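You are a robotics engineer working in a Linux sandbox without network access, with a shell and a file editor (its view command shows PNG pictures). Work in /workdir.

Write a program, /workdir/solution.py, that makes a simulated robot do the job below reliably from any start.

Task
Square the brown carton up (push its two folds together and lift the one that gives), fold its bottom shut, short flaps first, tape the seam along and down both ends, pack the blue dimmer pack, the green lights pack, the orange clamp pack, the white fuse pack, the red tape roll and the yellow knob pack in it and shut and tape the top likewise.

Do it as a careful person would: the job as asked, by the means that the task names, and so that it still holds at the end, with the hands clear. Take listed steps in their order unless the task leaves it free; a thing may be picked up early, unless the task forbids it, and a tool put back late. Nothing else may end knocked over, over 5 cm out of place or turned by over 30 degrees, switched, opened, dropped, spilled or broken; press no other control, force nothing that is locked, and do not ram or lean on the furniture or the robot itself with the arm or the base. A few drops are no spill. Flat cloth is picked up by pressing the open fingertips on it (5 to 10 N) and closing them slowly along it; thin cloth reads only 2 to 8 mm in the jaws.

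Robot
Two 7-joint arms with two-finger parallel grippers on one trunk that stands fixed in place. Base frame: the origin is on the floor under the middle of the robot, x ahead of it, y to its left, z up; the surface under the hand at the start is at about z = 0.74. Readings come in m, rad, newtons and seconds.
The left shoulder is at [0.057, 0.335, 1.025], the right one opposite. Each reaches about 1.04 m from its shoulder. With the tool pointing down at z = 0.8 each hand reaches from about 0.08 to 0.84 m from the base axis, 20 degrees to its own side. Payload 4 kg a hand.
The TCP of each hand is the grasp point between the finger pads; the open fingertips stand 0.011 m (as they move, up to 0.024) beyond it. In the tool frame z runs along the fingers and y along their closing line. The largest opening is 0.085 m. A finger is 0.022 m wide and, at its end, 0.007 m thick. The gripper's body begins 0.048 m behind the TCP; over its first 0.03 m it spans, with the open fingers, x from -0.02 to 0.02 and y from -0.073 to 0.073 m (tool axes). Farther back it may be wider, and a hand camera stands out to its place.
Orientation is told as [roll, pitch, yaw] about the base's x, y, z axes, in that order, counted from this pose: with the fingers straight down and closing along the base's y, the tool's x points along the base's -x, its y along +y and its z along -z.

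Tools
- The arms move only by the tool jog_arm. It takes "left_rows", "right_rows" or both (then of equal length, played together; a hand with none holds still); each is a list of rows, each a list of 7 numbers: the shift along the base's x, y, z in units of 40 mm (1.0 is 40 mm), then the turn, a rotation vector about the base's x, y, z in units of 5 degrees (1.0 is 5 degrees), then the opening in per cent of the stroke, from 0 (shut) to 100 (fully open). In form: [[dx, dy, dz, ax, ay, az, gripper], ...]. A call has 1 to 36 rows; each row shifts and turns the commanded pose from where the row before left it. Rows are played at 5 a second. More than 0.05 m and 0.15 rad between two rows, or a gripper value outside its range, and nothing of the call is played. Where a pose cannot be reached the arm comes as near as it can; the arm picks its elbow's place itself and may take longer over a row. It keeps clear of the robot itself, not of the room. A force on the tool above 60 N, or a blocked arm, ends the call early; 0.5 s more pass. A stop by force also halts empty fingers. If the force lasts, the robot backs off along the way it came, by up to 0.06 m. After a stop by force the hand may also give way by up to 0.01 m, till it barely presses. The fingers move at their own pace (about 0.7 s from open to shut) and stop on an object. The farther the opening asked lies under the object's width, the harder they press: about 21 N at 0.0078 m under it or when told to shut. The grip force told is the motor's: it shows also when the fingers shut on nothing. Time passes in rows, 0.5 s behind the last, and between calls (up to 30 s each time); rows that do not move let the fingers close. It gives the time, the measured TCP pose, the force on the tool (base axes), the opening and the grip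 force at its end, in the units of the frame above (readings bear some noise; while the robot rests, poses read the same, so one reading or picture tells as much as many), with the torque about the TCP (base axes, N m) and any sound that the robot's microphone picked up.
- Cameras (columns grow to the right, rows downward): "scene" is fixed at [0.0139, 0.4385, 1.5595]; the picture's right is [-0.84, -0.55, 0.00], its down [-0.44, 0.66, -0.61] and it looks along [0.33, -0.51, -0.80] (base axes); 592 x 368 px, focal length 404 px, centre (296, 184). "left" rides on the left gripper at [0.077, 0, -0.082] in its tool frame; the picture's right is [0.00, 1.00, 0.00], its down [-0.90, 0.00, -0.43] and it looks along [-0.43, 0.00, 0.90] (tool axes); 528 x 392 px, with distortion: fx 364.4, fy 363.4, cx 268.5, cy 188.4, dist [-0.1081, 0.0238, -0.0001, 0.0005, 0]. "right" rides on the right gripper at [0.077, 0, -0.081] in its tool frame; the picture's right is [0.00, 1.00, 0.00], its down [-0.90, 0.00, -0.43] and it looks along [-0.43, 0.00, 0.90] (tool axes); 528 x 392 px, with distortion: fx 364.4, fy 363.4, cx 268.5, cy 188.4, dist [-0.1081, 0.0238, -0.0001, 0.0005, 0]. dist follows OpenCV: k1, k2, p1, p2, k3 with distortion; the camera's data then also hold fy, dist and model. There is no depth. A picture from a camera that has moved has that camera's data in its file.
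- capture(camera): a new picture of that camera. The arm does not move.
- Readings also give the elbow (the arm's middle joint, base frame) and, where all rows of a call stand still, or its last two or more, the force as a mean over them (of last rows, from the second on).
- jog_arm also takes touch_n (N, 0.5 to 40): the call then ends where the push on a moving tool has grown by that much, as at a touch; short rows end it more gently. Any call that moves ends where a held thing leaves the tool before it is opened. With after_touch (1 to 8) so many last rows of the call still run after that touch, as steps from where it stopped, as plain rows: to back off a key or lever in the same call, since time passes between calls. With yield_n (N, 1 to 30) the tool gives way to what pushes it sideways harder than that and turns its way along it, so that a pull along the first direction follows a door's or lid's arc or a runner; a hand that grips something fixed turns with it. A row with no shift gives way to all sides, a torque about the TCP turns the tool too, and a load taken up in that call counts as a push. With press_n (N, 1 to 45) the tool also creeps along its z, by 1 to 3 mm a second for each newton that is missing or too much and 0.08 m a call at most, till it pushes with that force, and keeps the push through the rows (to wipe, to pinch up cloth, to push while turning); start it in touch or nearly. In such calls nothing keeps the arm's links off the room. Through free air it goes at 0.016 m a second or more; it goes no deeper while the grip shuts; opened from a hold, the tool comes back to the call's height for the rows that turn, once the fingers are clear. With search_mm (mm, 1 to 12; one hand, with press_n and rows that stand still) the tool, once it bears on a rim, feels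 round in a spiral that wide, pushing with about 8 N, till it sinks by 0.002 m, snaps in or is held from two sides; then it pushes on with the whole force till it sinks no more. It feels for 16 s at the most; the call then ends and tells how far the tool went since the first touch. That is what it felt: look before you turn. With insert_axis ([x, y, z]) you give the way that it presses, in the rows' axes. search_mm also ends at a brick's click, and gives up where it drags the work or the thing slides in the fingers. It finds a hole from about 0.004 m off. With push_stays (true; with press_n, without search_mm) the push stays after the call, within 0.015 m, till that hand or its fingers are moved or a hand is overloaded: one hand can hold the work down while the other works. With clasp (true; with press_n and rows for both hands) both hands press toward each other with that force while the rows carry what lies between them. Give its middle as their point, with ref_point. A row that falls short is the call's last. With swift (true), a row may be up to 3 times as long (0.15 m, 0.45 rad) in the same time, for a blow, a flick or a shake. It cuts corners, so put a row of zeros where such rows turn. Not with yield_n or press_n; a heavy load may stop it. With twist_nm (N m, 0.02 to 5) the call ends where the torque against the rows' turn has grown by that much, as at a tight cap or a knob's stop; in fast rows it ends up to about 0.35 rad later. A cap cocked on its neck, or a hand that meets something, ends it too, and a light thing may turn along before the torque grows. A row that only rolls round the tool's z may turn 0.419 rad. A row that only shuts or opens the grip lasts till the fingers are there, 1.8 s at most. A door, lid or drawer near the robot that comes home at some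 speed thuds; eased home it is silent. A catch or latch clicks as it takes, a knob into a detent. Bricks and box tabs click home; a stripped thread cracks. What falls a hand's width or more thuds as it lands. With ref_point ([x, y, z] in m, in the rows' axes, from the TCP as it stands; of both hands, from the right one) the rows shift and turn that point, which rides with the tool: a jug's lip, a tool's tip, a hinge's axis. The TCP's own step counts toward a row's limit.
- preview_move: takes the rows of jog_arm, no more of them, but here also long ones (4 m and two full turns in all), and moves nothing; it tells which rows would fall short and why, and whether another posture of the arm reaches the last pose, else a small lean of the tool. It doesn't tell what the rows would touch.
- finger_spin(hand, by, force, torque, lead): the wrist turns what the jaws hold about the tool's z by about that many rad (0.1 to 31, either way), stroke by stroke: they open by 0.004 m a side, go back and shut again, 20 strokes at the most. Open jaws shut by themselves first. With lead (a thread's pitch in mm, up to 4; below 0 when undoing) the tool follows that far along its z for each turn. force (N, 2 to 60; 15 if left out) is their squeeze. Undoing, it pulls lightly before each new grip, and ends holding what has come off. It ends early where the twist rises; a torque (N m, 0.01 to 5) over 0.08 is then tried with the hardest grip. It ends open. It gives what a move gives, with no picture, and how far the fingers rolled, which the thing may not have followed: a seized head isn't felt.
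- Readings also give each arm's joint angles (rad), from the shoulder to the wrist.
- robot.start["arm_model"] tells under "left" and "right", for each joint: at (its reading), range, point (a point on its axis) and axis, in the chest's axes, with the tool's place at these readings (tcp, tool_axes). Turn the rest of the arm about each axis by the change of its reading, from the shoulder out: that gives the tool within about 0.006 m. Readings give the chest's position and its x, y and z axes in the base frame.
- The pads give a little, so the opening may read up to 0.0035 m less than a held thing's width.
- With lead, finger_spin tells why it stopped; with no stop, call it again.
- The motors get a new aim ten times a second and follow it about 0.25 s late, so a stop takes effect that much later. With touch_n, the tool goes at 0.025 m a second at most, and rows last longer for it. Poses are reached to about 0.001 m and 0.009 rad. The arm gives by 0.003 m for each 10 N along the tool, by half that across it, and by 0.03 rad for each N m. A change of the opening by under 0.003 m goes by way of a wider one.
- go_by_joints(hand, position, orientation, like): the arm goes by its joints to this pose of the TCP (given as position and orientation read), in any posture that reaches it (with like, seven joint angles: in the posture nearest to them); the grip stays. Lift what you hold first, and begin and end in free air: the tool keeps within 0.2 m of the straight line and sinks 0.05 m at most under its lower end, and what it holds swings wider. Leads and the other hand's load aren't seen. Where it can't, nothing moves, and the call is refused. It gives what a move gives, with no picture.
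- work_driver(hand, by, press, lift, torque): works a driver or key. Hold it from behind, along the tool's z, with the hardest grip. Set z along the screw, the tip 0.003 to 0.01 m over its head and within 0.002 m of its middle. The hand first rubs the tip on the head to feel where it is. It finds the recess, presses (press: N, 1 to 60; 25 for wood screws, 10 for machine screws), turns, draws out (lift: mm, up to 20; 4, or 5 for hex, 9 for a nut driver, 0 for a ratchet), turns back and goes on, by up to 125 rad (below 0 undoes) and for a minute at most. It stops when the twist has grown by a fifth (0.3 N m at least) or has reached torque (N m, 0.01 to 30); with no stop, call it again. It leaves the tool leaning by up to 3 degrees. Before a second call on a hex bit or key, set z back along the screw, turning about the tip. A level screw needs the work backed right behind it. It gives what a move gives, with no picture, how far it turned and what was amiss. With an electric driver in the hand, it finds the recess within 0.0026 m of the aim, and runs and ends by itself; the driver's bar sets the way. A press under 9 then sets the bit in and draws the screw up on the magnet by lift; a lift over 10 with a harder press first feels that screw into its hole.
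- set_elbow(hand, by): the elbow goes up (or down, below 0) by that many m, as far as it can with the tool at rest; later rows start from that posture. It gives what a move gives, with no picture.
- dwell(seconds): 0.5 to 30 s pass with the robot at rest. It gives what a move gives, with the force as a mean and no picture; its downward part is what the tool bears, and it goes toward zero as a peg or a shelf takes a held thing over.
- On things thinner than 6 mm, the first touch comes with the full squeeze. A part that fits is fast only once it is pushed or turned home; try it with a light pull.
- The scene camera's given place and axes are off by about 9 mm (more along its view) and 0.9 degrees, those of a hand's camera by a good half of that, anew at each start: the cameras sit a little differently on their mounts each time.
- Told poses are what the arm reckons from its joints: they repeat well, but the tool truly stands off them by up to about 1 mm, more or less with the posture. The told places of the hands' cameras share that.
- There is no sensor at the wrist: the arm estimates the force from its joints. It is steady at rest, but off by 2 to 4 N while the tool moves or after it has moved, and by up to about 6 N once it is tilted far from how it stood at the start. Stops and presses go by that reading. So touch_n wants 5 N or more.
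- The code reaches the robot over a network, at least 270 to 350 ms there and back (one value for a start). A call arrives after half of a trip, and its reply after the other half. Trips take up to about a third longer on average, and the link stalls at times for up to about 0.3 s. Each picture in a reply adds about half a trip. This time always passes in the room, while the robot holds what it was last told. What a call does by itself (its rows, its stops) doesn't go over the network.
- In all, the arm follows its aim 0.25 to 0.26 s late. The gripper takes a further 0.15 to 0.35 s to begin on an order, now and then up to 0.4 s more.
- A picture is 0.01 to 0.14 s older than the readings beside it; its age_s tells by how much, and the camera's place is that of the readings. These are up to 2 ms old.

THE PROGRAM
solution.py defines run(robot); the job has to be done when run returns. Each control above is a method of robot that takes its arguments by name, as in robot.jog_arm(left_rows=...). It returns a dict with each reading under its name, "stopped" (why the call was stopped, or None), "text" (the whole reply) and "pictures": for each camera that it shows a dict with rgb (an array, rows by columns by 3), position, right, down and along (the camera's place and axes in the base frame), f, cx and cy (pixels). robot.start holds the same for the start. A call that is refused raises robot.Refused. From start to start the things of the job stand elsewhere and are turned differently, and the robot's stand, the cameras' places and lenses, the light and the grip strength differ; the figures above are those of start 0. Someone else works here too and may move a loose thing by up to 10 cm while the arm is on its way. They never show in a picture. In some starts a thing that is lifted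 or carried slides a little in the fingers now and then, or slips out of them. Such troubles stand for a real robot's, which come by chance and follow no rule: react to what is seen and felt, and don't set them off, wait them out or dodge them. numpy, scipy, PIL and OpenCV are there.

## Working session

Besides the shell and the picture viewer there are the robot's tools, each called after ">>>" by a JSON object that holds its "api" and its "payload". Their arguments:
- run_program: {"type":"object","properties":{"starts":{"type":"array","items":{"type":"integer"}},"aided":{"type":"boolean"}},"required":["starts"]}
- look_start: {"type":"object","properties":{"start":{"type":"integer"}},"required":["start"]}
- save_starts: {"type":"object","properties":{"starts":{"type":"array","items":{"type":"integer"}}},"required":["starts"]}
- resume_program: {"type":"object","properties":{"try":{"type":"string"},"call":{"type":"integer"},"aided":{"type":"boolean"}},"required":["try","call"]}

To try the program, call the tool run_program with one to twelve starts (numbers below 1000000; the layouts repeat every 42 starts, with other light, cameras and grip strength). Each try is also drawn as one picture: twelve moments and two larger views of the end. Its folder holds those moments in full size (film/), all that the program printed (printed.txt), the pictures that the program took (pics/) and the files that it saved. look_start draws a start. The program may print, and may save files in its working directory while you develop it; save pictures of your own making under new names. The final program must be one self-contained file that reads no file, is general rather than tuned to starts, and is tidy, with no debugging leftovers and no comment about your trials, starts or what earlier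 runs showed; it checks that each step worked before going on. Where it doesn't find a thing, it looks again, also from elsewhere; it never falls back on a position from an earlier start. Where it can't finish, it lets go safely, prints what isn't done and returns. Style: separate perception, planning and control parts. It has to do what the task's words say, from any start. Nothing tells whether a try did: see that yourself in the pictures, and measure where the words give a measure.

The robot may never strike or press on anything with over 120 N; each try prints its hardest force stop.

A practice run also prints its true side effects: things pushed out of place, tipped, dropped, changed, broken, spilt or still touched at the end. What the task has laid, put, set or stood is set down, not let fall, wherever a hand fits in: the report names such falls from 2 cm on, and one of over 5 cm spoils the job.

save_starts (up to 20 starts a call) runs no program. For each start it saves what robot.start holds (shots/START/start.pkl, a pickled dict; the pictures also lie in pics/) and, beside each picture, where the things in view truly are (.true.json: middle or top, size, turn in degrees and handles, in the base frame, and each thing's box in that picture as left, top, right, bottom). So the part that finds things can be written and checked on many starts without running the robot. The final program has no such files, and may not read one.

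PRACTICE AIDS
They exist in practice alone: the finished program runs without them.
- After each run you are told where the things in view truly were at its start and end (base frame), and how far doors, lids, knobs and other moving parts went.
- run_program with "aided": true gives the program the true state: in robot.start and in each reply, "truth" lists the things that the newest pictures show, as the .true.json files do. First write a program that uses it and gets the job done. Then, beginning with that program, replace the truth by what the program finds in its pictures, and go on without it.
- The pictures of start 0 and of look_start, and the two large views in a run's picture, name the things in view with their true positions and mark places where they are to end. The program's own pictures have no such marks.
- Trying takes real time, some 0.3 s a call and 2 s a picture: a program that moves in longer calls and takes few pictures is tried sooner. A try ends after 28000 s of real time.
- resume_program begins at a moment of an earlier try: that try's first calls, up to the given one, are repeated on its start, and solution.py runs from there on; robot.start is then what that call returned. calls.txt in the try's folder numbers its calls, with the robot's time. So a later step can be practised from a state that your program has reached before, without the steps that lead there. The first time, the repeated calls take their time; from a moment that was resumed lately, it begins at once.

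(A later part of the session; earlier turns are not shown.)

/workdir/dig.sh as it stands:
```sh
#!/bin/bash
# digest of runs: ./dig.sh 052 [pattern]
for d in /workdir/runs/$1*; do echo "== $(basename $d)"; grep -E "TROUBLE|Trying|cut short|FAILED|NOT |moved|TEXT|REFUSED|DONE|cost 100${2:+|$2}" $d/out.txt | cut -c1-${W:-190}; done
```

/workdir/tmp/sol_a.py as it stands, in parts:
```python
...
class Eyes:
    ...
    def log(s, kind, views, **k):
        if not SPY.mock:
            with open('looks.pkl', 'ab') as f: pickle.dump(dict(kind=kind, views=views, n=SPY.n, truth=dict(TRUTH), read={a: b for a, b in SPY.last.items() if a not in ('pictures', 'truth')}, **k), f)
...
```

>>> {"api": "run_program", "payload": {"starts": [96,97,98,99,100,101,102,104,105], "aided": true}}

```text
start 96: the program ran to its end; ended at 934 s after 327 calls; force stops 0; side effects: none; picture: runs/072_start96/film.png
truly, at the start (base frame, m): brown carton middle [0.507, -0.161, 0.742], turned -68.0 degrees; blue dimmer pack middle [0.64, 0.19, 0.771], turned -87.0 degrees; brown carton inside top [0.466, -0.177, 0.813], turned -68.0 degrees; green lights pack middle [0.642, 0.084, 0.771], turned -91.0 degrees; orange clamp pack middle [0.54, 0.188, 0.766], turned -92.0 degrees; white fuse pack middle [0.542, 0.082, 0.762], turned -85.0 degrees; red tape roll middle [0.442, 0.186, 0.76], turned -89.0 degrees; yellow knob pack middle [0.444, 0.08, 0.765], turned -93.0 degrees; brown carton back wall middle [0.559, -0.29, 0.751], turned to 178.0 degrees (shut 90.0, open 0.0); brown carton back bottom flap middle [0.479, -0.323, 0.751], turned to 0.0 degrees (shut 90.0, open 0.0); brown carton front bottom flap middle [0.427, -0.193, 0.742], turned to 0.0 degrees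 (shut 90.0, open 0.0); brown carton left wall middle [0.496, -0.133, 0.748], turned to 2.0 degrees (shut 90.0, open 0.0); brown carton left bottom flap middle [0.419, -0.163, 0.748], turned to 0.0 degrees (shut 90.0, open 0.0); goods board middle [0.541, 0.136, 0.745], turned -89.0 degrees; brown carton back top flap middle [0.639, -0.258, 0.751], turned to 0.0 degrees (shut 90.0, open 0.0); brown carton front top flap middle [0.587, -0.129, 0.742], turned to 0.0 degrees (shut 90.0, open 0.0)
truly, at the end (base frame, m): brown carton middle [0.454, -0.109, 0.792], turned 30.0 degrees; blue tape gun middle [0.551, -0.522, 0.769], turned 0.0 degrees
truly, parts that move: brown carton back wall turns from 90 (shut) to 0 (open) degrees: 178 at the start, 45 to 178 on the way, 91.3 at the end; brown carton back bottom flap turns from 90 (shut) to 0 (open) degrees: 0 at the start, -21.8 to 90.4 on the way, 90 at the end; brown carton front bottom flap turns from 90 (shut) to 0 (open) degrees: 0 at the start, -21 to 90.5 on the way, 90 at the end; brown carton left wall turns from 90 (shut) to 0 (open) degrees: 2 at the start, 2 to 135 on the way, 88.7 at the end; brown carton left bottom flap turns from 90 (shut) to 0 (open) degrees: 0 at the start, 0 to 153.6 on the way, 89.7 at the end; brown carton back top flap turns from 90 (shut) to 0 (open) degrees: 0 at the start, -19.9 to 90.2 on the way, 90.1 at the end; brown carton front top flap turns from 90 (shut) to 0 (open) degrees: 0 at the start, -20.4 to 90.3 on the way, 90.3 at the end; brown carton left top flap turns from 90 (shut) to 0 (open) degrees: 0 at the start, 0 to 106.7 on the way, 90 at the end

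start 97: the program ran to its end; ended at 902 s after 326 calls; force stops 0; side effects: none; picture: runs/072_start97/film.png
truly, at the start (base frame, m): brown carton middle [0.394, -0.144, 0.742], turned -85.0 degrees; brown carton inside top [0.35, -0.149, 0.813], turned -85.0 degrees; green lights pack middle [0.379, 0.282, 0.771], turned 4.0 degrees; orange clamp pack middle [0.285, 0.171, 0.766], turned 3.0 degrees; white fuse pack middle [0.39, 0.183, 0.762], turned 10.0 degrees; red tape roll middle [0.296, 0.074, 0.76], turned 6.0 degrees; yellow knob pack middle [0.401, 0.085, 0.765], turned 2.0 degrees; carton leaflet middle [0.656, -0.214, 0.873], turned -84.0 degrees; brown carton back top flap middle [0.493, -0.276, 0.751], turned to 0.0 degrees (shut 90.0, open 0.0); brown carton back wall middle [0.407, -0.284, 0.751], turned to 178.0 degrees (shut 90.0, open 0.0); brown carton front top flap middle [0.48, -0.136, 0.742], turned to 0.0 degrees (shut 90.0, open 0.0); brown carton left top flap middle [0.473, -0.107, 0.748], turned to 0.0 degrees (shut 90.0, open 0.0); brown carton left wall middle [0.391, -0.114, 0.748], turned to 2.0 degrees (shut 90.0, open 0.0); brown carton back bottom flap middle [0.321, -0.292, 0.751], turned to 0.0 degrees (shut 90.0, open 0.0); brown carton front bottom flap middle [0.308, -0.153, 0.742], turned to 0.0 degrees (shut 90.0, open 0.0); brown carton left bottom flap middle [0.309, -0.122, 0.748], turned to 0.0 degrees (shut 90.0, open 0.0)
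truly, at the end (base frame, m): brown carton middle [0.362, -0.096, 0.792], turned 50.0 degrees; blue tape gun middle [0.401, -0.548, 0.769], turned -4.0 degrees; blue t-shirt middle [0.652, 0.383, 0.788], its own corners (two of the hem, then the upper outer ends) [[0.644, 0.478, 0.748], [0.671, 0.373, 0.746], [0.523, 0.464, 0.756], [0.712, 0.453, 0.745]], the middle of its top edge [0.62, 0.273, 0.748], 12% lying open
truly, parts that move: brown carton back top flap turns from 90 (shut) to 0 (open) degrees: 0 at the start, -19.9 to 90.3 on the way, 90.2 at the end; brown carton back wall turns from 90 (shut) to 0 (open) degrees: 178 at the start, 45 to 178 on the way, 90.7 at the end; brown carton front top flap turns from 90 (shut) to 0 (open) degrees: 0 at the start, -20.5 to 90.3 on the way, 90.3 at the end; brown carton left top flap turns from 90 (shut) to 0 (open) degrees: 0 at the start, 0 to 106.7 on the way, 90 at the end; brown carton left wall turns from 90 (shut) to 0 (open) degrees: 2 at the start, 2 to 135 on the way, 89.3 at the end; brown carton back bottom flap turns from 90 (shut) to 0 (open) degrees: 0 at the start, -20.4 to 90.4 on the way, 90 at the end; brown carton front bottom flap turns from 90 (shut) to 0 (open) degrees: 0 at the start, -20.3 to 90.5 on the way, 90 at the end; brown carton left bottom flap turns from 90 (shut) to 0 (open) degrees: 0 at the start, 0 to 164 on the way, 89.7 at the end

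start 98: the program ran to its end; ended at 914 s after 327 calls; force stops 0; side effects: none; picture: runs/072_start98/film.png
truly, at the start (base frame, m): brown carton middle [0.405, -0.139, 0.742], turned -86.0 degrees; blue dimmer pack middle [0.49, 0.142, 0.771], turned -88.0 degrees; brown carton inside top [0.361, -0.142, 0.813], turned -86.0 degrees; green lights pack middle [0.49, 0.036, 0.771], turned -92.0 degrees; orange clamp pack middle [0.39, 0.142, 0.766], turned -93.0 degrees; white fuse pack middle [0.39, 0.036, 0.762], turned -86.0 degrees; red tape roll middle [0.292, 0.142, 0.76], turned -90.0 degrees; yellow knob pack middle [0.292, 0.036, 0.765], turned -94.0 degrees; carton leaflet middle [0.66, -0.245, 0.873], turned -90.0 degrees; brown carton back top flap middle [0.5, -0.273, 0.751], turned to 0.0 degrees (shut 90.0, open 0.0); brown carton front top flap middle [0.491, -0.134, 0.742], turned to 0.0 degrees (shut 90.0, open 0.0); brown carton back wall middle [0.414, -0.279, 0.751], turned to 178.0 degrees (shut 90.0, open 0.0); brown carton left top flap middle [0.486, -0.104, 0.748], turned to 0.0 degrees (shut 90.0, open 0.0); brown carton left wall middle [0.403, -0.109, 0.748], turned to 2.0 degrees (shut 90.0, open 0.0); goods board middle [0.39, 0.09, 0.745], turned -90.0 degrees; brown carton back bottom flap middle [0.327, -0.284, 0.751], turned to 0.0 degrees (shut 90.0, open 0.0)
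truly, at the end (base frame, m): brown carton middle [0.371, -0.143, 0.792], turned 44.0 degrees; blue tape gun middle [0.403, -0.573, 0.769], turned 0.0 degrees
truly, parts that move: brown carton back top flap turns from 90 (shut) to 0 (open) degrees: 0 at the start, -20.6 to 90.3 on the way, 90.1 at the end; brown carton front top flap turns from 90 (shut) to 0 (open) degrees: 0 at the start, -19.9 to 90.3 on the way, 90.3 at the end; brown carton back wall turns from 90 (shut) to 0 (open) degrees: 178 at the start, 45 to 178 on the way, 90.9 at the end; brown carton left top flap turns from 90 (shut) to 0 (open) degrees: 0 at the start, 0 to 106.7 on the way, 90 at the end; brown carton left wall turns from 90 (shut) to 0 (open) degrees: 2 at the start, 2 to 135 on the way, 89.1 at the end; brown carton back bottom flap turns from 90 (shut) to 0 (open) degrees: 0 at the start, -21.2 to 90.4 on the way, 90 at the end; brown carton left bottom flap turns from 90 (shut) to 0 (open) degrees: 0 at the start, 0 to 141.6 on the way, 89.7 at the end; brown carton front bottom flap turns from 90 (shut) to 0 (open) degrees: 0 at the start, -21.1 to 90.5 on the way, 90 at the end

start 99: the program ran to its end; ended at 914 s after 321 calls; force stops 0; side effects: none; picture: runs/072_start99/film.png
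truly, at the start (base frame, m): brown carton middle [0.457, -0.199, 0.742], turned -81.0 degrees; blue dimmer pack middle [0.583, 0.143, 0.771], turned -87.0 degrees; brown carton inside top [0.412, -0.206, 0.813], turned -81.0 degrees; green lights pack middle [0.584, 0.037, 0.771], turned -91.0 degrees; orange clamp pack middle [0.483, 0.141, 0.766], turned -92.0 degrees; white fuse pack middle [0.484, 0.035, 0.762], turned -85.0 degrees; red tape roll middle [0.385, 0.14, 0.76], turned -89.0 degrees; yellow knob pack middle [0.386, 0.034, 0.765], turned -93.0 degrees; goods board middle [0.483, 0.089, 0.745], turned -89.0 degrees; brown carton back wall middle [0.478, -0.337, 0.751], turned to 178.0 degrees (shut 90.0, open 0.0); brown carton left wall middle [0.452, -0.169, 0.748], turned to 2.0 degrees (shut 90.0, open 0.0); brown carton back top flap middle [0.564, -0.324, 0.751], turned to 0.0 degrees (shut 90.0, open 0.0); brown carton back bottom flap middle [0.393, -0.351, 0.751], turned to 0.0 degrees (shut 90.0, open 0.0); brown carton front top flap middle [0.542, -0.186, 0.742], turned to 0.0 degrees (shut 90.0, open 0.0); brown carton left top flap middle [0.533, -0.156, 0.748], turned to 0.0 degrees (shut 90.0, open 0.0); brown carton front bottom flap middle [0.371, -0.212, 0.742], turned to 0.0 degrees (shut 90.0, open 0.0)
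truly, at the end (base frame, m): brown carton middle [0.45, -0.127, 0.792], turned 29.0 degrees; blue tape gun middle [0.487, -0.607, 0.769], turned 0.0 degrees
truly, parts that move: brown carton back wall turns from 90 (shut) to 0 (open) degrees: 178 at the start, 45.1 to 178 on the way, 90.2 at the end; brown carton left wall turns from 90 (shut) to 0 (open) degrees: 2 at the start, 2 to 134.9 on the way, 89.8 at the end; brown carton back top flap turns from 90 (shut) to 0 (open) degrees: 0 at the start, -20.4 to 90.3 on the way, 90.1 at the end; brown carton back bottom flap turns from 90 (shut) to 0 (open) degrees: 0 at the start, -20.6 to 90.4 on the way, 90 at the end; brown carton front top flap turns from 90 (shut) to 0 (open) degrees: 0 at the start, -20.2 to 90.3 on the way, 90.3 at the end; brown carton left top flap turns from 90 (shut) to 0 (open) degrees: 0 at the start, 0 to 106.7 on the way, 90 at the end; brown carton front bottom flap turns from 90 (shut) to 0 (open) degrees: 0 at the start, -21.1 to 90.5 on the way, 90 at the end; brown carton left bottom flap turns from 90 (shut) to 0 (open) degrees: 0 at the start, 0 to 153.4 on the way, 89.7 at the end

start 100: the program ran to its end; ended at 927 s after 328 calls; force stops 0; side effects: none; picture: runs/072_start100/film.png
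truly, at the start (base frame, m): brown carton middle [0.389, -0.166, 0.742], turned -79.0 degrees; blue dimmer pack middle [0.49, 0.142, 0.771], turned -88.0 degrees; brown carton inside top [0.345, -0.175, 0.813], turned -79.0 degrees; green lights pack middle [0.49, 0.036, 0.771], turned -92.0 degrees; orange clamp pack middle [0.39, 0.142, 0.766], turned -93.0 degrees; white fuse pack middle [0.39, 0.036, 0.762], turned -86.0 degrees; red tape roll middle [0.292, 0.142, 0.76], turned -90.0 degrees; yellow knob pack middle [0.292, 0.036, 0.765], turned -94.0 degrees; carton leaflet middle [0.666, -0.246, 0.873], turned -88.0 degrees; brown carton back top flap middle [0.501, -0.287, 0.751], turned to 0.0 degrees (shut 90.0, open 0.0); goods board middle [0.39, 0.09, 0.745], turned -90.0 degrees; brown carton back wall middle [0.416, -0.304, 0.751], turned to 178.0 degrees (shut 90.0, open 0.0); blue t-shirt middle [0.652, 0.333, 0.788], its own corners (two of the hem, then the upper outer ends) [[0.644, 0.428, 0.748], [0.671, 0.323, 0.746], [0.523, 0.414, 0.756], [0.712, 0.403, 0.745]], the middle of its top edge [0.62, 0.223, 0.748], 12% lying open; grey laundry basket middle [0.63, 0.325, 0.785], turned -180.0 degrees; brown carton front top flap middle [0.474, -0.15, 0.742], turned to 0.0 degrees (shut 90.0, open 0.0); brown carton left top flap middle [0.464, -0.121, 0.748], turned to 0.0 degrees (shut 90.0, open 0.0)
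truly, at the end (base frame, m): brown carton middle [0.369, -0.143, 0.792], turned 45.0 degrees; blue tape gun middle [0.398, -0.62, 0.769], turned 19.0 degrees
truly, parts that move: brown carton back top flap turns from 90 (shut) to 0 (open) degrees: 0 at the start, -20.2 to 90.1 on the way, 90 at the end; brown carton back wall turns from 90 (shut) to 0 (open) degrees: 178 at the start, 45 to 178 on the way, 90.7 at the end; brown carton front top flap turns from 90 (shut) to 0 (open) degrees: 0 at the start, -19.7 to 90.3 on the way, 90.3 at the end; brown carton left top flap turns from 90 (shut) to 0 (open) degrees: 0 at the start, 0 to 106.8 on the way, 90 at the end; brown carton back bottom flap turns from 90 (shut) to 0 (open) degrees: 0 at the start, -21.5 to 90.4 on the way, 90 at the end; brown carton left wall turns from 90 (shut) to 0 (open) degrees: 2 at the start, 2 to 135 on the way, 89.3 at the end; brown carton left bottom flap turns from 90 (shut) to 0 (open) degrees: 0 at the start, 0 to 143.8 on the way, 89.7 at the end; brown carton front bottom flap turns from 90 (shut) to 0 (open) degrees: 0 at the start, -20.7 to 90.4 on the way, 90 at the end

start 101: the program ran to its end; ended at 909 s after 322 calls; force stops 0; side effects: none; picture: runs/072_start101/film.png
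truly, at the start (base frame, m): brown carton middle [0.373, -0.217, 0.742], turned -80.0 degrees; blue dimmer pack middle [0.47, 0.092, 0.771], turned -87.0 degrees; brown carton inside top [0.329, -0.225, 0.813], turned -80.0 degrees; green lights pack middle [0.471, -0.014, 0.771], turned -91.0 degrees; orange clamp pack middle [0.37, 0.091, 0.766], turned -92.0 degrees; white fuse pack middle [0.371, -0.015, 0.762], turned -85.0 degrees; red tape roll middle [0.272, 0.09, 0.76], turned -89.0 degrees; yellow knob pack middle [0.273, -0.016, 0.765], turned -93.0 degrees; carton leaflet middle [0.64, -0.315, 0.873], turned -83.0 degrees; brown carton back top flap middle [0.483, -0.338, 0.751], turned to 0.0 degrees (shut 90.0, open 0.0); brown carton back wall middle [0.398, -0.354, 0.751], turned to 178.0 degrees (shut 90.0, open 0.0); brown carton back bottom flap middle [0.313, -0.37, 0.751], turned to 0.0 degrees (shut 90.0, open 0.0); brown carton front top flap middle [0.458, -0.201, 0.742], turned to 0.0 degrees (shut 90.0, open 0.0); brown carton left top flap middle [0.448, -0.172, 0.748], turned to 0.0 degrees (shut 90.0, open 0.0); goods board middle [0.371, 0.039, 0.745], turned -89.0 degrees; blue t-shirt middle [0.653, 0.283, 0.788], its own corners (two of the hem, then the upper outer ends) [[0.644, 0.377, 0.748], [0.672, 0.273, 0.746], [0.523, 0.363, 0.756], [0.712, 0.352, 0.745]], the middle of its top edge [0.62, 0.172, 0.748], 12% lying open
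truly, at the end (base frame, m): brown carton middle [0.347, -0.194, 0.792], turned 45.0 degrees; blue tape gun middle [0.398, -0.65, 0.769], turned 2.0 degrees
truly, parts that move: brown carton back top flap turns from 90 (shut) to 0 (open) degrees: 0 at the start, -20.4 to 90.4 on the way, 90.2 at the end; brown carton back wall turns from 90 (shut) to 0 (open) degrees: 178 at the start, 45.8 to 178 on the way, 91.4 at the end; brown carton back bottom flap turns from 90 (shut) to 0 (open) degrees: 0 at the start, -21 to 90.4 on the way, 90 at the end; brown carton front top flap turns from 90 (shut) to 0 (open) degrees: 0 at the start, -21 to 90.3 on the way, 90.3 at the end; brown carton left top flap turns from 90 (shut) to 0 (open) degrees: 0 at the start, 0 to 106.8 on the way, 90 at the end; brown carton left wall turns from 90 (shut) to 0 (open) degrees: 2 at the start, 2 to 134.2 on the way, 88.6 at the end; brown carton left bottom flap turns from 90 (shut) to 0 (open) degrees: 0 at the start, 0 to 144.3 on the way, 89.7 at the end; brown carton front bottom flap turns from 90 (shut) to 0 (open) degrees: 0 at the start, -20.9 to 90.4 on the way, 90 at the end

start 102: the program ran to its end; ended at 980 s after 354 calls; force stops 0; side effects: none; picture: runs/072_start102/film.png
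truly, at the start (base frame, m): brown carton middle [0.411, -0.148, 0.742], turned -72.0 degrees; blue dimmer pack middle [0.54, 0.192, 0.771], turned -88.0 degrees; brown carton inside top [0.369, -0.162, 0.813], turned -72.0 degrees; green lights pack middle [0.54, 0.086, 0.771], turned -92.0 degrees; orange clamp pack middle [0.44, 0.192, 0.766], turned -93.0 degrees; white fuse pack middle [0.44, 0.086, 0.762], turned -86.0 degrees; red tape roll middle [0.342, 0.192, 0.76], turned -90.0 degrees; yellow knob pack middle [0.342, 0.086, 0.765], turned -94.0 degrees; goods board middle [0.44, 0.14, 0.745], turned -90.0 degrees; brown carton back wall middle [0.454, -0.281, 0.751], turned to 178.0 degrees (shut 90.0, open 0.0); brown carton back top flap middle [0.537, -0.254, 0.751], turned to 0.0 degrees (shut 90.0, open 0.0); brown carton back bottom flap middle [0.372, -0.308, 0.751], turned to 0.0 degrees (shut 90.0, open 0.0); grey laundry basket middle [0.68, 0.375, 0.785], turned -180.0 degrees; blue t-shirt middle [0.702, 0.384, 0.788], its own corners (two of the hem, then the upper outer ends) [[0.694, 0.478, 0.748], [0.721, 0.373, 0.746], [0.573, 0.464, 0.756], [0.762, 0.453, 0.745]], the middle of its top edge [0.67, 0.273, 0.748], 12% lying open; carton leaflet middle [0.707, -0.17, 0.873], turned -93.0 degrees; brown carton front top flap middle [0.493, -0.121, 0.742], turned to 0.0 degrees (shut 90.0, open 0.0)
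truly, at the end (base frame, m): brown carton middle [0.404, -0.089, 0.792], turned 40.0 degrees; blue tape gun middle [0.447, -0.549, 0.769], turned -13.0 degrees; goods board middle [0.44, 0.14, 0.745], turned -90.0 degrees; blue t-shirt middle [0.702, 0.384, 0.788], its own corners (two of the hem, then the upper outer ends) [[0.694, 0.478, 0.748], [0.721, 0.373, 0.746], [0.573, 0.464, 0.756], [0.762, 0.453, 0.745]], the middle of its top edge [0.67, 0.273, 0.748], 12% lying open
truly, parts that move: brown carton back wall turns from 90 (shut) to 0 (open) degrees: 178 at the start, 45 to 178 on the way, 90.5 at the end; brown carton back top flap turns from 90 (shut) to 0 (open) degrees: 0 at the start, -21.3 to 90.3 on the way, 90.1 at the end; brown carton back bottom flap turns from 90 (shut) to 0 (open) degrees: 0 at the start, -21.7 to 90.6 on the way, 90 at the end; brown carton front top flap turns from 90 (shut) to 0 (open) degrees: 0 at the start, -21 to 90.3 on the way, 90.3 at the end; brown carton left wall turns from 90 (shut) to 0 (open) degrees: 2 at the start, 2 to 135 on the way, 89.5 at the end; brown carton left top flap turns from 90 (shut) to 0 (open) degrees: 0 at the start, 0 to 106.7 on the way, 90 at the end; brown carton left bottom flap turns from 90 (shut) to 0 (open) degrees: 0 at the start, 0 to 142.1 on the way, 89.7 at the end; brown carton front bottom flap turns from 90 (shut) to 0 (open) degrees: 0 at the start, -20.6 to 90.4 on the way, 90 at the end

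start 104: the program ran to its end; ended at 415 s after 139 calls; force stops 0; side effects: none; picture: runs/072_start104/film.png
truly, at the start (base frame, m): brown carton middle [0.47, -0.225, 0.742], turned -90.0 degrees; blue dimmer pack middle [0.59, 0.092, 0.771], turned -88.0 degrees; brown carton inside top [0.425, -0.225, 0.813], turned -90.0 degrees; green lights pack middle [0.59, -0.014, 0.771], turned -92.0 degrees; orange clamp pack middle [0.49, 0.092, 0.766], turned -93.0 degrees; white fuse pack middle [0.49, -0.014, 0.762], turned -86.0 degrees; red tape roll middle [0.392, 0.092, 0.76], turned -90.0 degrees; yellow knob pack middle [0.392, -0.014, 0.765], turned -94.0 degrees; brown carton back wall middle [0.47, -0.365, 0.751], turned to 178.0 degrees (shut 90.0, open 0.0); brown carton back top flap middle [0.556, -0.365, 0.751], turned to 0.0 degrees (shut 90.0, open 0.0); brown carton back bottom flap middle [0.384, -0.365, 0.751], turned to 0.0 degrees (shut 90.0, open 0.0); brown carton front top flap middle [0.556, -0.225, 0.742], turned to 0.0 degrees (shut 90.0, open 0.0); brown carton left wall middle [0.47, -0.195, 0.748], turned to 2.0 degrees (shut 90.0, open 0.0); goods board middle [0.49, 0.04, 0.745], turned -90.0 degrees; brown carton left top flap middle [0.553, -0.195, 0.748], turned to 0.0 degrees (shut 90.0, open 0.0); carton leaflet middle [0.76, -0.295, 0.873], turned -90.0 degrees
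truly, at the end (base frame, m): brown carton middle [0.403, -0.13, 0.861], turned -143.0 degrees; green lights pack middle [0.59, -0.014, 0.771], turned -92.0 degrees; white fuse pack middle [0.49, -0.014, 0.762], turned -86.0 degrees; yellow knob pack middle [0.392, -0.014, 0.765], turned -94.0 degrees; blue tape gun middle [0.489, -0.685, 0.769], turned 30.0 degrees
truly, parts that move: brown carton back wall turns from 90 (shut) to 0 (open) degrees: 178 at the start, 45 to 178 on the way, 90.9 at the end; brown carton back top flap turns from 90 (shut) to 0 (open) degrees: 0 at the start, 0 to 2 on the way, 1.2 at the end; brown carton back bottom flap turns from 90 (shut) to 0 (open) degrees: 0 at the start, -20.7 to 90.3 on the way, 49.1 at the end; brown carton front top flap turns from 90 (shut) to 0 (open) degrees: 0 at the start, 0 to 1.4 on the way, 0.9 at the end; brown carton left wall turns from 90 (shut) to 0 (open) degrees: 2 at the start, 2 to 135 on the way, 89.1 at the end; brown carton left top flap turns from 90 (shut) to 0 (open) degrees: 0 at the start, 0 to 0 on the way, -0 at the end; brown carton front bottom flap turns from 90 (shut) to 0 (open) degrees: 0 at the start, -20.2 to 90.3 on the way, 48.9 at the end; brown carton left bottom flap turns from 90 (shut) to 0 (open) degrees: 0 at the start, 0 to 147 on the way, 87.9 at the end

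start 105: the program ran to its end; ended at 358 s after 124 calls; force stops 0; side effects: ct gun is still touched; pressed on wallx- with the arm or base; picture: runs/072_start105/film.png
truly, at the start (base frame, m): brown carton middle [0.37, -0.157, 0.742], turned -94.0 degrees; blue dimmer pack middle [0.485, 0.136, 0.771], turned -89.0 degrees; brown carton inside top [0.326, -0.154, 0.813], turned -94.0 degrees; green lights pack middle [0.483, 0.03, 0.771], turned -93.0 degrees; orange clamp pack middle [0.385, 0.137, 0.766], turned -94.0 degrees; white fuse pack middle [0.383, 0.031, 0.762], turned -87.0 degrees; red tape roll middle [0.287, 0.139, 0.76], turned -91.0 degrees; yellow knob pack middle [0.286, 0.033, 0.765], turned -95.0 degrees; carton leaflet middle [0.653, -0.268, 0.873], turned -91.0 degrees; brown carton back top flap middle [0.447, -0.303, 0.751], turned to 0.0 degrees (shut 90.0, open 0.0); brown carton back wall middle [0.361, -0.297, 0.751], turned to 178.0 degrees (shut 90.0, open 0.0); blue t-shirt middle [0.652, 0.333, 0.788], its own corners (two of the hem, then the upper outer ends) [[0.644, 0.428, 0.748], [0.671, 0.323, 0.746], [0.523, 0.414, 0.756], [0.712, 0.403, 0.745]], the middle of its top edge [0.62, 0.223, 0.748], 12% lying open; brown carton front top flap middle [0.456, -0.163, 0.742], turned to 0.0 degrees (shut 90.0, open 0.0); grey laundry basket middle [0.63, 0.325, 0.785], turned -180.0 degrees; goods board middle [0.384, 0.085, 0.745], turned -91.0 degrees; brown carton left top flap middle [0.455, -0.133, 0.748], turned to 0.0 degrees (shut 90.0, open 0.0)
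truly, at the end (base frame, m): brown carton middle [0.373, -0.117, 0.861], turned -134.0 degrees; blue dimmer pack middle [0.485, 0.136, 0.771], turned -89.0 degrees; brown carton inside top [0.425, -0.167, 0.906], turned -134.0 degrees; green lights pack middle [0.483, 0.03, 0.771], turned -93.0 degrees; orange clamp pack middle [0.385, 0.137, 0.766], turned -94.0 degrees; white fuse pack middle [0.383, 0.031, 0.762], turned -87.0 degrees; yellow knob pack middle [0.286, 0.033, 0.765], turned -95.0 degrees; blue tape gun middle [0.339, -0.258, 1.061], turned 43.0 degrees; brown carton right bottom flap middle [0.378, -0.216, 0.907], turned to 92.5 degrees (shut 90.0, open 0.0); brown carton right wall middle [0.353, -0.241, 0.861], turned to 88.8 degrees (shut 90.0, open 0.0); brown carton front bottom flap middle [0.399, -0.142, 0.912], turned to 90.6 degrees (shut 90.0, open 0.0); brown carton back bottom flap middle [0.449, -0.194, 0.912], turned to 90.3 degrees (shut 90.0, open 0.0); brown carton back wall middle [0.474, -0.219, 0.861], turned to 91.2 degrees (shut 90.0, open 0.0); brown carton left bottom flap middle [0.47, -0.12, 0.905], turned to 94.9 degrees (shut 90.0, open 0.0); brown carton right top flap middle [0.353, -0.241, 0.779], turned to 0.4 degrees (shut 90.0, open 0.0); brown carton left wall middle [0.495, -0.095, 0.861], turned to 88.8 degrees (shut 90.0, open 0.0)
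truly, parts that move: brown carton back top flap turns from 90 (shut) to 0 (open) degrees: 0 at the start, -0.2 to 1 on the way, 0.4 at the end; brown carton back wall turns from 90 (shut) to 0 (open) degrees: 178 at the start, 45 to 178 on the way, 91.2 at the end; brown carton front top flap turns from 90 (shut) to 0 (open) degrees: 0 at the start, 0 to 0.8 on the way, 0.8 at the end; brown carton left top flap turns from 90 (shut) to 0 (open) degrees: 0 at the start, 0 to 0 on the way, -0 at the end; brown carton back bottom flap turns from 90 (shut) to 0 (open) degrees: 0 at the start, -20.6 to 90.4 on the way, 90.3 at the end; brown carton left wall turns from 90 (shut) to 0 (open) degrees: 2 at the start, 2 to 135 on the way, 88.8 at the end; brown carton left bottom flap turns from 90 (shut) to 0 (open) degrees: 0 at the start, 0 to 158.4 on the way, 94.9 at the end; brown carton front bottom flap turns from 90 (shut) to 0 (open) degrees: 0 at the start, -18.5 to 90.6 on the way, 90.6 at the end
```

```bash
cd /workdir; W=170 ./dig.sh 072 "SEAM|FALLEN|INSIDE|SHOVE|stuck|folded L|find BOTTOM_BEGUN|find TOP_BEGUN" | grep -v "left the tool\|heard: snap"
```

```text
== 072_start100
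[25 63s] moved FLAT 6 e0.33 c1.07 s0.88 true [ 2.  -0.7  0.  -0.2]
[32 82s] moved FLAT 5 e0.41 c1.21 s0.75 true [1.7 1.2 0.  0.4]
[43 130s] moved LYING 13 e0.24 c1.12 s0.69 true [-0.9 -5.   0.   0.7]
[48 142s] moved LYING 17 e0.26 c1.13 s0.67 true [-3.7 -7.   0.   1. ]
[81 235s] folded L F[-2. -0.  2.] e[-2. -3.  3.] w0.0 R F[0. 3. 1.] e[2. 1. 1.] w0.0
[86 251s] find BOTTOM_BEGUN l [ 0.428 -0.162] 46 off 5 e0.46 c0.92 s1.00 [ 1 79 -9 89 -9] err [-0.3 -0.1  0.   0.2] 
[138 384s] SEAM 1.00
[160 455s] NOT FOUND BOTTOM_TAPED l [ 0.41  -0.171] 79 off 81 e0.11 c0.92 s0.74 [-3 90 90 90 90] err [ 46.9 -26.3   0.   84. ] 
[165 487s] moved OPEN 9 e0.35 c1.28 s0.53 true [-1.4  1.7  1.5 -0.2]
[231 658s] moved OPEN 10 e0.23 c0.94 s0.44 true [-1.4 -0.7  0.   0.2]
[242 683s] moved OPEN 84 e0.21 c0.91 s0.50 true [-1.4 -0.7  0.   0.2]
[260 739s] folded L F[1. 1. 4.] e[-0. -1.  3.] w0.0 R F[-2. -1.  8.] e[ 1. -0.  3.] w0.0
[265 756s] find TOP_BEGUN l [ 0.42  -0.193] 45 off 2 e0.37 c0.81 s1.00 [ 0 59 -9 61 -7] err [-0.2 -1.1  0.  -0. ] 
[322 905s] SEAM 1.00
[328 927s] DONE
== 072_start101
[45 135s] moved LYING 4 e0.30 c1.10 s0.61 true [-0.9 -9.5  0.   0.3]
[79 229s] folded L F[-0. -3.  4.] e[-2. -1.  0.] w0.0 R F[3. 2. 3.] e[1. 1. 1.] w0.0
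[84 246s] find BOTTOM_BEGUN l [ 0.387 -0.189] 49 off 7 e0.47 c0.94 s1.00 [ 2 89 -7 93 -7] err [-0.1 -0.1  0.   0. ] 
[137 385s] SEAM 1.00
[157 456s] NOT FOUND BOTTOM_TAPED l [ 0.391 -0.218] 80 off 85 e0.13 c0.67 s1.00 [-3 90 90 90 90] err [32.1 27.5  0.  85.6] 
[250 714s] folded L F[ 2. -0.  8.] e[ 0. -0.  3.] w0.0 R F[ 2. -2. 10.] e[2. 0. 3.] w0.0
[255 730s] find TOP_BEGUN l [ 0.399 -0.243] 45 off 2 e0.37 c0.81 s1.00 [-1 60 -6 61 -8] err [-1.8  0.8  0.   0.4] 
[316 887s] SEAM 1.00
[322 908s] DONE
== 072_start102
[25 62s] moved FLAT 5 e0.42 c1.09 s0.86 true [-2.7 -2.8  0.  -0.1]
[32 78s] moved FLAT 5 e0.50 c1.20 s0.76 true [ 1.1 -1.3  0.   0.2]
[45 133s] moved LYING 7 e0.30 c1.12 s0.63 true [-1.3 -7.5  0.   0.1]
[78 225s] folded L F[ 0. -1.  4.] e[-2. -2.  2.] w0.0 R F[2. 2. 4.] e[1. 2. 2.] w0.0
[83 243s] find BOTTOM_BEGUN l [ 0.444 -0.115] 41 off 10 e0.45 c0.94 s1.00 [ 1 86 -7 92 -7] err [ 0.1 -1.6  0.  -0.3] 
[136 382s] SEAM 1.00
[140 392s]   plan turn_over carry 5.0s cost 100.0 []
[164 476s] NOT FOUND BOTTOM_TAPED r [ 0.361 -0.192] 9 off 171 e0.06 c0.66 s0.90 [ 0 90 90 90 90] err [-68.1 -73.1   0.   13.8] 
[265 747s] folded L F[ 1. -1.  5.] e[-1. -1.  3.] w0.0 R F[-1.  0. 10.] e[1. 1. 3.] w0.0
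[270 764s] find TOP_BEGUN l [ 0.451 -0.146] 40 off 1 e0.38 c0.79 s1.00 [ 0 61 -6 62 -7] err [-1.2 -1.1  0.  -0.2] 
[285 810s] SHOVE
[348 962s] SEAM 1.00
[354 980s] DONE
== 072_start104
[26 71s] moved FLAT 5 e0.40 c1.18 s0.74 true [ 3.  -0.2  0.  -0.6]
[75 240s] folded L F[-1. -2.  5.] e[-2. -2.  3.] w0.0 R F[2. 3. 5.] e[1. 1. 1.] w0.0
[80 259s] find BOTTOM_BEGUN l [ 0.445 -0.188] 37 off 8 e0.45 c0.95 s1.00 [ 1 87 -7 92 -7] err [-0.6  0.1  0.   0.2] 
  [105] TEXT ['heard: thud']
Trying again to tape the bottom: the right hand has lost its hold.
[106 329s] TROUBLE ['_shoved_tape', 'tape', 'reach_for', 'approach', 'approach', 'swing', 'go_to', '<lambda>', 'check_hold']
[107 331s]   plan look look_down 0.0s cost 100.0 []
[109 333s] FALLEN GUN [ 0.49 -0.64] [ 0.491 -0.686  0.769] 29 tilt 0 e0.50 c1.03 s0.94 true [ 0.489 -0.685  0.769] yaw 30 tilt 0 age 0
[109 333s]   plan look look_down 0.0s cost 100.0 []
[111 336s]   plan look look_down 0.0s cost 100.0 []
[113 339s] FALLEN GUN [ 0.49 -0.69] [ 0.491 -0.686  0.769] 29 tilt 0 e0.48 c0.97 s1.00 true [ 0.489 -0.685  0.769] yaw 30 tilt 0 age 0
[113 339s]   plan tape take_gun 0.2s cost 100.0 []
[115 351s]   plan tape take_gun 0.2s cost 100.0 []
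Trying again to tape the bottom: the arms find no way to do it.
[115 351s] TROUBLE ['_shoved_tape', 'tape', 'take_gun', 'reach_for', 'approach']
[115 351s]   plan look look_down 0.0s cost 100.0 []
[117 359s] FALLEN GUN [ 0.49 -0.64] [ 0.491 -0.686  0.769] 29 tilt 0 e0.50 c1.04 s0.94 true [ 0.489 -0.685  0.769] yaw 30 tilt 0 age 0
[117 359s]   plan look look_down 0.0s cost 100.0 []
[119 362s]   plan look look_down 0.0s cost 100.0 []
[121 364s] FALLEN GUN [ 0.49 -0.69] [ 0.491 -0.686  0.769] 29 tilt 0 e0.48 c0.97 s1.00 true [ 0.489 -0.685  0.769] yaw 30 tilt 0 age 0
[121 364s]   plan tape take_gun 0.2s cost 100.0 []
[123 372s]   plan tape take_gun 0.2s cost 100.0 []
Trying again to tape the bottom: the arms find no way to do it.
[123 372s] TROUBLE ['_shoved_tape', 'tape', 'take_gun', 'reach_for', 'approach']
[123 372s]   plan look look_down 0.0s cost 100.0 []
[125 379s] FALLEN GUN [ 0.49 -0.64] [ 0.491 -0.686  0.769] 29 tilt 0 e0.51 c1.03 s0.94 true [ 0.489 -0.685  0.769] yaw 30 tilt 0 age 0
[125 379s]   plan look look_down 0.0s cost 100.0 []
[127 382s]   plan look look_down 0.0s cost 100.0 []
[129 386s] FALLEN GUN [ 0.49 -0.69] [ 0.491 -0.686  0.769] 29 tilt 0 e0.48 c0.97 s1.00 true [ 0.489 -0.685  0.769] yaw 30 tilt 0 age 0
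[129 386s]   plan tape take_gun 0.2s cost 100.0 []
[131 394s]   plan tape take_gun 0.4s cost 100.0 []
Trying again to tape the bottom: the arms find no way to do it.
[131 394s] TROUBLE ['_shoved_tape', 'tape', 'take_gun', 'reach_for', 'approach']
[131 394s]   plan look look_down 0.0s cost 100.0 []
[133 400s] FALLEN GUN [ 0.49 -0.64] [ 0.491 -0.686  0.769] 29 tilt 0 e0.51 c1.05 s0.94 true [ 0.489 -0.685  0.769] yaw 30 tilt 0 age 0
[133 400s]   plan look look_down 0.0s cost 100.0 []
[135 404s]   plan look look_down 0.0s cost 100.0 []
[137 408s] FALLEN GUN [ 0.49 -0.69] [ 0.491 -0.686  0.769] 29 tilt 0 e0.48 c0.97 s1.00 true [ 0.489 -0.685  0.769] yaw 30 tilt 0 age 0
[137 408s]   plan tape take_gun 0.4s cost 100.0 []
[139 415s]   plan tape take_gun 0.2s cost 100.0 []
[139 415s] FAILED (Trouble('the arms find no way to do it'), ['do', '_shoved_tape', 'tape', 'take_gun', 'reach_for', 'approach'])
== 072_start105
[45 142s] moved LYING 10 e0.32 c1.10 s0.66 true [-1.1 -6.1  0.   0.4]
[54 163s] NOT FOUND LYING l [ 0.392 -0.239] 87 off 129 e0.13 c0.91 s1.00 [2 4 0 5 0] err [-47.8 -40.5   0.    3.2] 
[78 236s] folded L F[-1. -3.  2.] e[-1. -3.  2.] w0.0 R F[1. 3. 1.] e[1. 1. 1.] w0.0
[83 253s] find BOTTOM_BEGUN l [ 0.423 -0.167] 46 off 9 e0.47 c0.94 s1.00 [ 2 88 -6 86 -6] err [-0.6 -0.4  0.   0.4] 
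  [118] TEXT ['the right upper arm leant on something, up to 72 N', 'stopped in row 29 (right hand): the arm was blocked (upper arm on something outside); the commanded p
A move was cut short: an arm was stopped: stopped in row 29 (right hand): the arm was blocked (upper arm on something outside); the commanded pose is now the measured one
  [119] TEXT ['the right upper arm leant on something, up to 70 N']
  [120] TEXT ['the right upper arm leant on something, up to 72 N', 'stopped in row 2 (right hand): the arm was blocked (upper arm on something outside); the commanded po
Trying again to tape the bottom: an arm was stopped: stopped in row 2 (right hand): the arm was blocked (upper arm on something outside); the commanded pose is now the me
[120 354s] TROUBLE ['_shoved_tape', 'tape', '__exit__', 'changing', 'recover', 'put_back', 'approach', 'approach', 'swing', 'play']
  [121] TEXT ['the right upper arm leant on something, up to 73 N', 'stopped in row 2 (right hand): the arm was blocked (upper arm on something outside); the commanded po
Trying again to tape the bottom: an arm was stopped: stopped in row 2 (right hand): the arm was blocked (upper arm on something outside); the commanded pose is now the me
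[121 355s] TROUBLE ['recover', 'put_back', 'approach', 'approach', 'swing', 'play']
  [122] TEXT ['the right upper arm leant on something, up to 71 N', 'stopped in row 2 (right hand): the arm was blocked (upper arm on something outside); the commanded po
Trying again to tape the bottom: an arm was stopped: stopped in row 2 (right hand): the arm was blocked (upper arm on something outside); the commanded pose is now the me
[122 356s] TROUBLE ['recover', 'put_back', 'approach', 'approach', 'swing', 'play']
  [123] TEXT ['the right upper arm leant on something, up to 72 N', 'stopped in row 1 (right hand): the arm was blocked (upper arm on something outside); the commanded po
Trying again to tape the bottom: an arm was stopped: stopped in row 1 (right hand): the arm was blocked (upper arm on something outside); the commanded pose is now the me
[123 357s] TROUBLE ['recover', 'put_back', 'approach', 'approach', 'swing', 'play']
  [124] TEXT ['the right upper arm leant on something, up to 72 N', 'stopped in row 2 (right hand): the arm was blocked (upper arm on something outside); the commanded po
[124 358s] FAILED (Trouble('an arm was stopped: stopped in row 2 (right hand): the arm was blocked (upper arm on something outside); the commanded pose is now the measure
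== 072_start96
[75 221s] folded L F[-4. -3.  2.] e[-2. -1.  2.] w0.0 R F[4. 2. 2.] e[2. 1. 1.] w0.0
[80 241s] find BOTTOM_BEGUN l [ 0.476 -0.14 ] 34 off 8 e0.45 c0.95 s1.00 [ 0 92 -9 90 -7] err [1.9 0.2 0.  0.2] 
[129 375s] SEAM 1.00
[240 696s] folded L F[ 0. -0.  4.] e[-0. -0.  4.] w0.0 R F[-1. -0.  8.] e[ 0. -0.  3.] w0.0
[245 713s] find TOP_BEGUN l [ 0.491 -0.164] 31 off 3 e0.41 c0.82 s1.00 [-1 61 -7 61 -7] err [0.8 1.7 0.  0.1] 
[264 767s] SHOVE
[323 917s] SEAM 1.00
[327 934s] DONE
== 072_start97
[20 34s] NOT FOUND blue dimmer p l [0.286 0.222] 10 off 75 e0.11 c0.85 s1.00 err [ 12.9 -47.8   0.    1.5] 
[87 253s] folded L F[-2. -1.  3.] e[-3. -3.  1.] w0.0 R F[3. 3. 3.] e[ 0. -1. -0.] w0.0
[92 270s] find BOTTOM_BEGUN l [ 0.396 -0.124] 51 off 12 e0.50 c0.88 s1.00 [ 1 88 -7 79 -8] err [-0.8  0.1  0.  -0.3] 
[142 401s] SEAM 1.00
[163 466s] NOT FOUND BOTTOM_TAPED l [ 0.43  -0.146] 85 off 102 e0.12 c0.60 s1.00 [-2 90 90 90 90] err [ 52.6  22.9   0.  -89.1] 
[257 720s] folded L F[1. 0. 4.] e[-0. -1.  2.] w0.0 R F[ 0.  1. 10.] e[ 1. -0.  3.] w0.0
[262 736s] find TOP_BEGUN l [ 0.419 -0.143] 50 off 3 e0.39 c0.78 s1.00 [ 0 62 -7 60 -7] err [0.3 0.1 0.  0.6] 
[320 884s] SEAM 1.00
[326 902s] DONE
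== 072_start98
[32 84s] moved FLAT 7 e0.47 c1.16 s0.75 true [-2.4 -1.5  0.   0.1]
[57 168s] NOT FOUND LYING l [ 0.396 -0.216] 88 off 132 e0.12 c0.94 s1.00 [2 4 0 0 4] err [-47.2 -43.4   0.    3.6] 
[81 238s] folded L F[-2. -1.  3.] e[-1. -1.  1.] w0.0 R F[ 2.  0. -0.] e[ 1.  1. -0.] w0.0
[86 255s] find BOTTOM_BEGUN l [ 0.416 -0.159] 49 off 8 e0.47 c0.95 s1.00 [ 2 90 -7 94 -6] err [ 0.8 -0.7  0.  -0.1] 
[136 390s] SEAM 1.00
[153 448s] NOT FOUND BOTTOM_TAPED l [ 0.487 -0.168] 71 off 110 e0.10 c0.65 s0.97 [ 0 90 90 90 90] err [105.6   0.9   0.   75.9] 
Trying again to pack the yellow knob pack: the left hand has lost its hold.
[231 661s] TROUBLE ['pack', 'take', 'grip', 'grasp', '<lambda>', 'check_hold']
[234 665s] moved yellow knob p 81 e0.56 c0.75 s0.98 true [-53.5 -57.9   0.   -8.6]
[258 722s] folded L F[1. 1. 6.] e[-1. -1.  3.] w0.0 R F[-2. -2.  6.] e[0. 0. 3.] w0.0
[263 739s] find TOP_BEGUN l [ 0.422 -0.193] 45 off 4 e0.36 c0.79 s1.00 [ 0 62 -5 61 -7] err [-0.9  0.7  0.   0.4] 
[321 893s] SEAM 1.00
[327 913s] DONE
== 072_start99
[25 59s] moved FLAT 4 e0.39 c1.07 s0.63 true [ 0.4 -0.6  0.  -0.3]
[73 223s] folded L F[-2. -3.  1.] e[-2. -1.  2.] w0.0 R F[1. 0. 4.] e[2. 1. 1.] w0.0
[78 242s] find BOTTOM_BEGUN l [ 0.466 -0.162] 34 off 10 e0.44 c0.94 s1.00 [ 0 91 -7 87 -8] err [-0.9  0.1  0.  -0.2] 
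[127 375s] SEAM 1.00
Trying again to pack the green lights pack: the left hand has lost its hold.
[178 546s] TROUBLE ['pack', 'take', 'grip', 'grasp', '<lambda>', 'check_hold']
[181 550s] moved green lights  54 e0.62 c0.85 s1.00 true [ 10.6 -52.4   0.   -0.1]
[251 722s] folded L F[ 1. -1.  2.] e[-1. -2.  3.] w0.0 R F[-1.  1.  8.] e[0. 1. 2.] w0.0
[256 740s] find TOP_BEGUN l [ 0.481 -0.188] 30 off 2 e0.43 c0.83 s1.00 [ 0 60 -7 62 -7] err [-1.4  0.4  0.   0.4] 
[317 898s] SEAM 1.00
[321 914s] DONE
```

```bash
cd /workdir && sed -n '/STEP 5/,$p' runs/072_start105/out.txt | cut -c1-170 | head -22; grep table runs/072_start105/out.txt; python3 - <<'EOF'
import numpy as np
for l in open('/workdir/runs/072_start105/log.txt'):
    n,name,k,r=eval(l)
    if 104<=n<=119:
        print(n,name,{a:len(b) if isinstance(b,list) else b for a,b in k.items() if a in('right_rows','left_rows','by','hand')},r['right_position'],r['right_joint angles'],r['right_elbow'])
EOF
```

```text
[92 280s] STEP 5 tape the bottom call 92 cpu 72 real 541
[94 286s] find GUN r [ 0.532 -0.64 ] 8 off 3 e0.53 c0.94 s1.00 err [-0.5  0.2  0.   0.3] 
[99 297s] gripped L F[-0. -0. -0.] e[-0. -0. -0.] w85.1 R F[-1.  1.  0.] e[-0.  0. -0.] w22.0
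[102 303s] lifted L F[ 0.  1. -2.] e[ 0. -0. -0.] w85.1 R F[-0.  0. -5.] e[-0. -0.  1.] w22.0
[110 320s] GRIP [-1.  0. -1.] 1.2 0
[111 324s] straddled L F[-0.  3. 15.] e[ 0. -0. 10.] w72.7 R F[-2.  1. -5.] e[-0.  0. -0.] w22.0
[113 329s] lag 0.01 0.0
[113 329s] far L F[-1.  1. 15.] e[-0. -0. 10.] w72.4 R F[ 3.  6. -6.] e[2. 1. 1.] w22.0
[114 334s] half L F[-1.  2. 13.] e[ 0. -0. 10.] w72.4 R F[-1.  4.  4.] e[-0. -0.  5.] w22.0
  [115] TEXT ['stopped in row 3 (left hand): the held thing left the tool; the commanded pose is now the measured one']
  [118] TEXT ['the right upper arm leant on something, up to 72 N', 'stopped in row 29 (right hand): the arm was blocked (upper arm on something outside); the commanded p
A move was cut short: an arm was stopped: stopped in row 29 (right hand): the arm was blocked (upper arm on something outside); the commanded pose is now the measured one
  [119] TEXT ['the right upper arm leant on something, up to 70 N']
  [120] TEXT ['the right upper arm leant on something, up to 72 N', 'stopped in row 2 (right hand): the arm was blocked (upper arm on something outside); the commanded po
Trying again to tape the bottom: an arm was stopped: stopped in row 2 (right hand): the arm was blocked (upper arm on something outside); the commanded pose is now the me
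[120 354s] TROUBLE ['_shoved_tape', 'tape', '__exit__', 'changing', 'recover', 'put_back', 'approach', 'approach', 'swing', 'play']
[120 354s]  L F[-2.  0. -1.] e[0. 0. 0.] w69.7 R F[-3.  1. -3.] e[0. 0. 0.] w22.0
  [121] TEXT ['the right upper arm leant on something, up to 73 N', 'stopped in row 2 (right hand): the arm was blocked (upper arm on something outside); the commanded po
Trying again to tape the bottom: an arm was stopped: stopped in row 2 (right hand): the arm was blocked (upper arm on something outside); the commanded pose is now the me
[121 355s] TROUBLE ['recover', 'put_back', 'approach', 'approach', 'swing', 'play']
[121 355s]  L F[-1.  0. -0.] e[0. 0. 0.] w69.7 R F[-2.  2. -3.] e[0. 0. 0.] w22.0
  [122] TEXT ['the right upper arm leant on something, up to 71 N', 'stopped in row 2 (right hand): the arm was blocked (upper arm on something outside); the commanded po
[8 12s] table 0.196 -0.792
[20 34s] table 0.2 -0.794
104 go_by_joints {'hand': 'right'} [0.5705, -0.3755, 1.1119] [-1.019, 0.613, -1.025, 1.288, -0.117, 1.295, 0.332] [0.177, -0.5368, 1.3721]
105 go_by_joints {'hand': 'right'} [0.5827, -0.1008, 1.2063] [-0.661, 1.002, -1.477, 1.182, -0.148, 1.164, -0.311] [0.3302, -0.5552, 1.2571]
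106 go_by_joints {'hand': 'right'} [0.515, -0.086, 1.2022] [-0.546, 1.042, -1.634, 1.084, 0.068, 1.44, -0.918] [0.3611, -0.5271, 1.2429]
107 go_by_joints {'hand': 'right'} [0.4827, -0.1012, 1.1863] [-0.438, 1.107, -1.824, 0.991, 0.323, 1.698, -1.555] [0.3918, -0.501, 1.219]
108 jog_arm {'right_rows': 1} [0.4828, -0.1013, 1.1864] [-0.433, 1.1, -1.819, 0.983, 0.325, 1.707, -1.557] [0.392, -0.498, 1.221]
111 jog_arm {'left_rows': 7} [0.4827, -0.1013, 1.1863] [-0.433, 1.1, -1.819, 0.984, 0.325, 1.707, -1.557] [0.392, -0.498, 1.221]
112 jog_arm {'right_rows': 11} [0.5256, -0.0578, 1.0614] [-0.197, 1.246, -1.609, 0.792, 0.414, 1.808, -1.613] [0.4469, -0.4191, 1.1649]
113 jog_arm {'right_rows': 5} [0.5071, -0.0767, 1.0625] [-0.3, 1.236, -1.63, 0.949, 0.391, 1.73, -1.613] [0.434, -0.4591, 1.1688]
114 jog_arm {'right_rows': 20} [0.4553, -0.1294, 1.1228] [-0.454, 1.136, -1.709, 1.077, 0.29, 1.777, -1.702] [0.3948, -0.507, 1.208]
115 jog_arm {'left_rows': 9} [0.4551, -0.1292, 1.123] [-0.45, 1.134, -1.703, 1.073, 0.286, 1.782, -1.705] [0.395, -0.506, 1.208]
116 jog_arm {'left_rows': 7, 'right_rows': 7} [0.4558, -0.1287, 1.1226] [-0.447, 1.133, -1.698, 1.068, 0.284, 1.784, -1.703] [0.3961, -0.5051, 1.2091]
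117 set_elbow {'hand': 'right', 'by': 0.12165334445560272} [0.4556, -0.1285, 1.1226] [-0.454, 1.068, -1.566, 1.068, 0.18, 1.768, -1.614] [0.3839, -0.501, 1.233]
118 jog_arm {'right_rows': 32} [0.2988, -0.2885, 1.0854] [-1.325, 1.382, -1.991, 1.866, 0.218, 1.433, -1.119] [0.146, -0.733, 1.1092]
119 jog_arm {'left_rows': 6} [0.2987, -0.2889, 1.0854] [-1.326, 1.382, -1.991, 1.866, 0.218, 1.435, -1.119] [0.146, -0.733, 1.1092]
```

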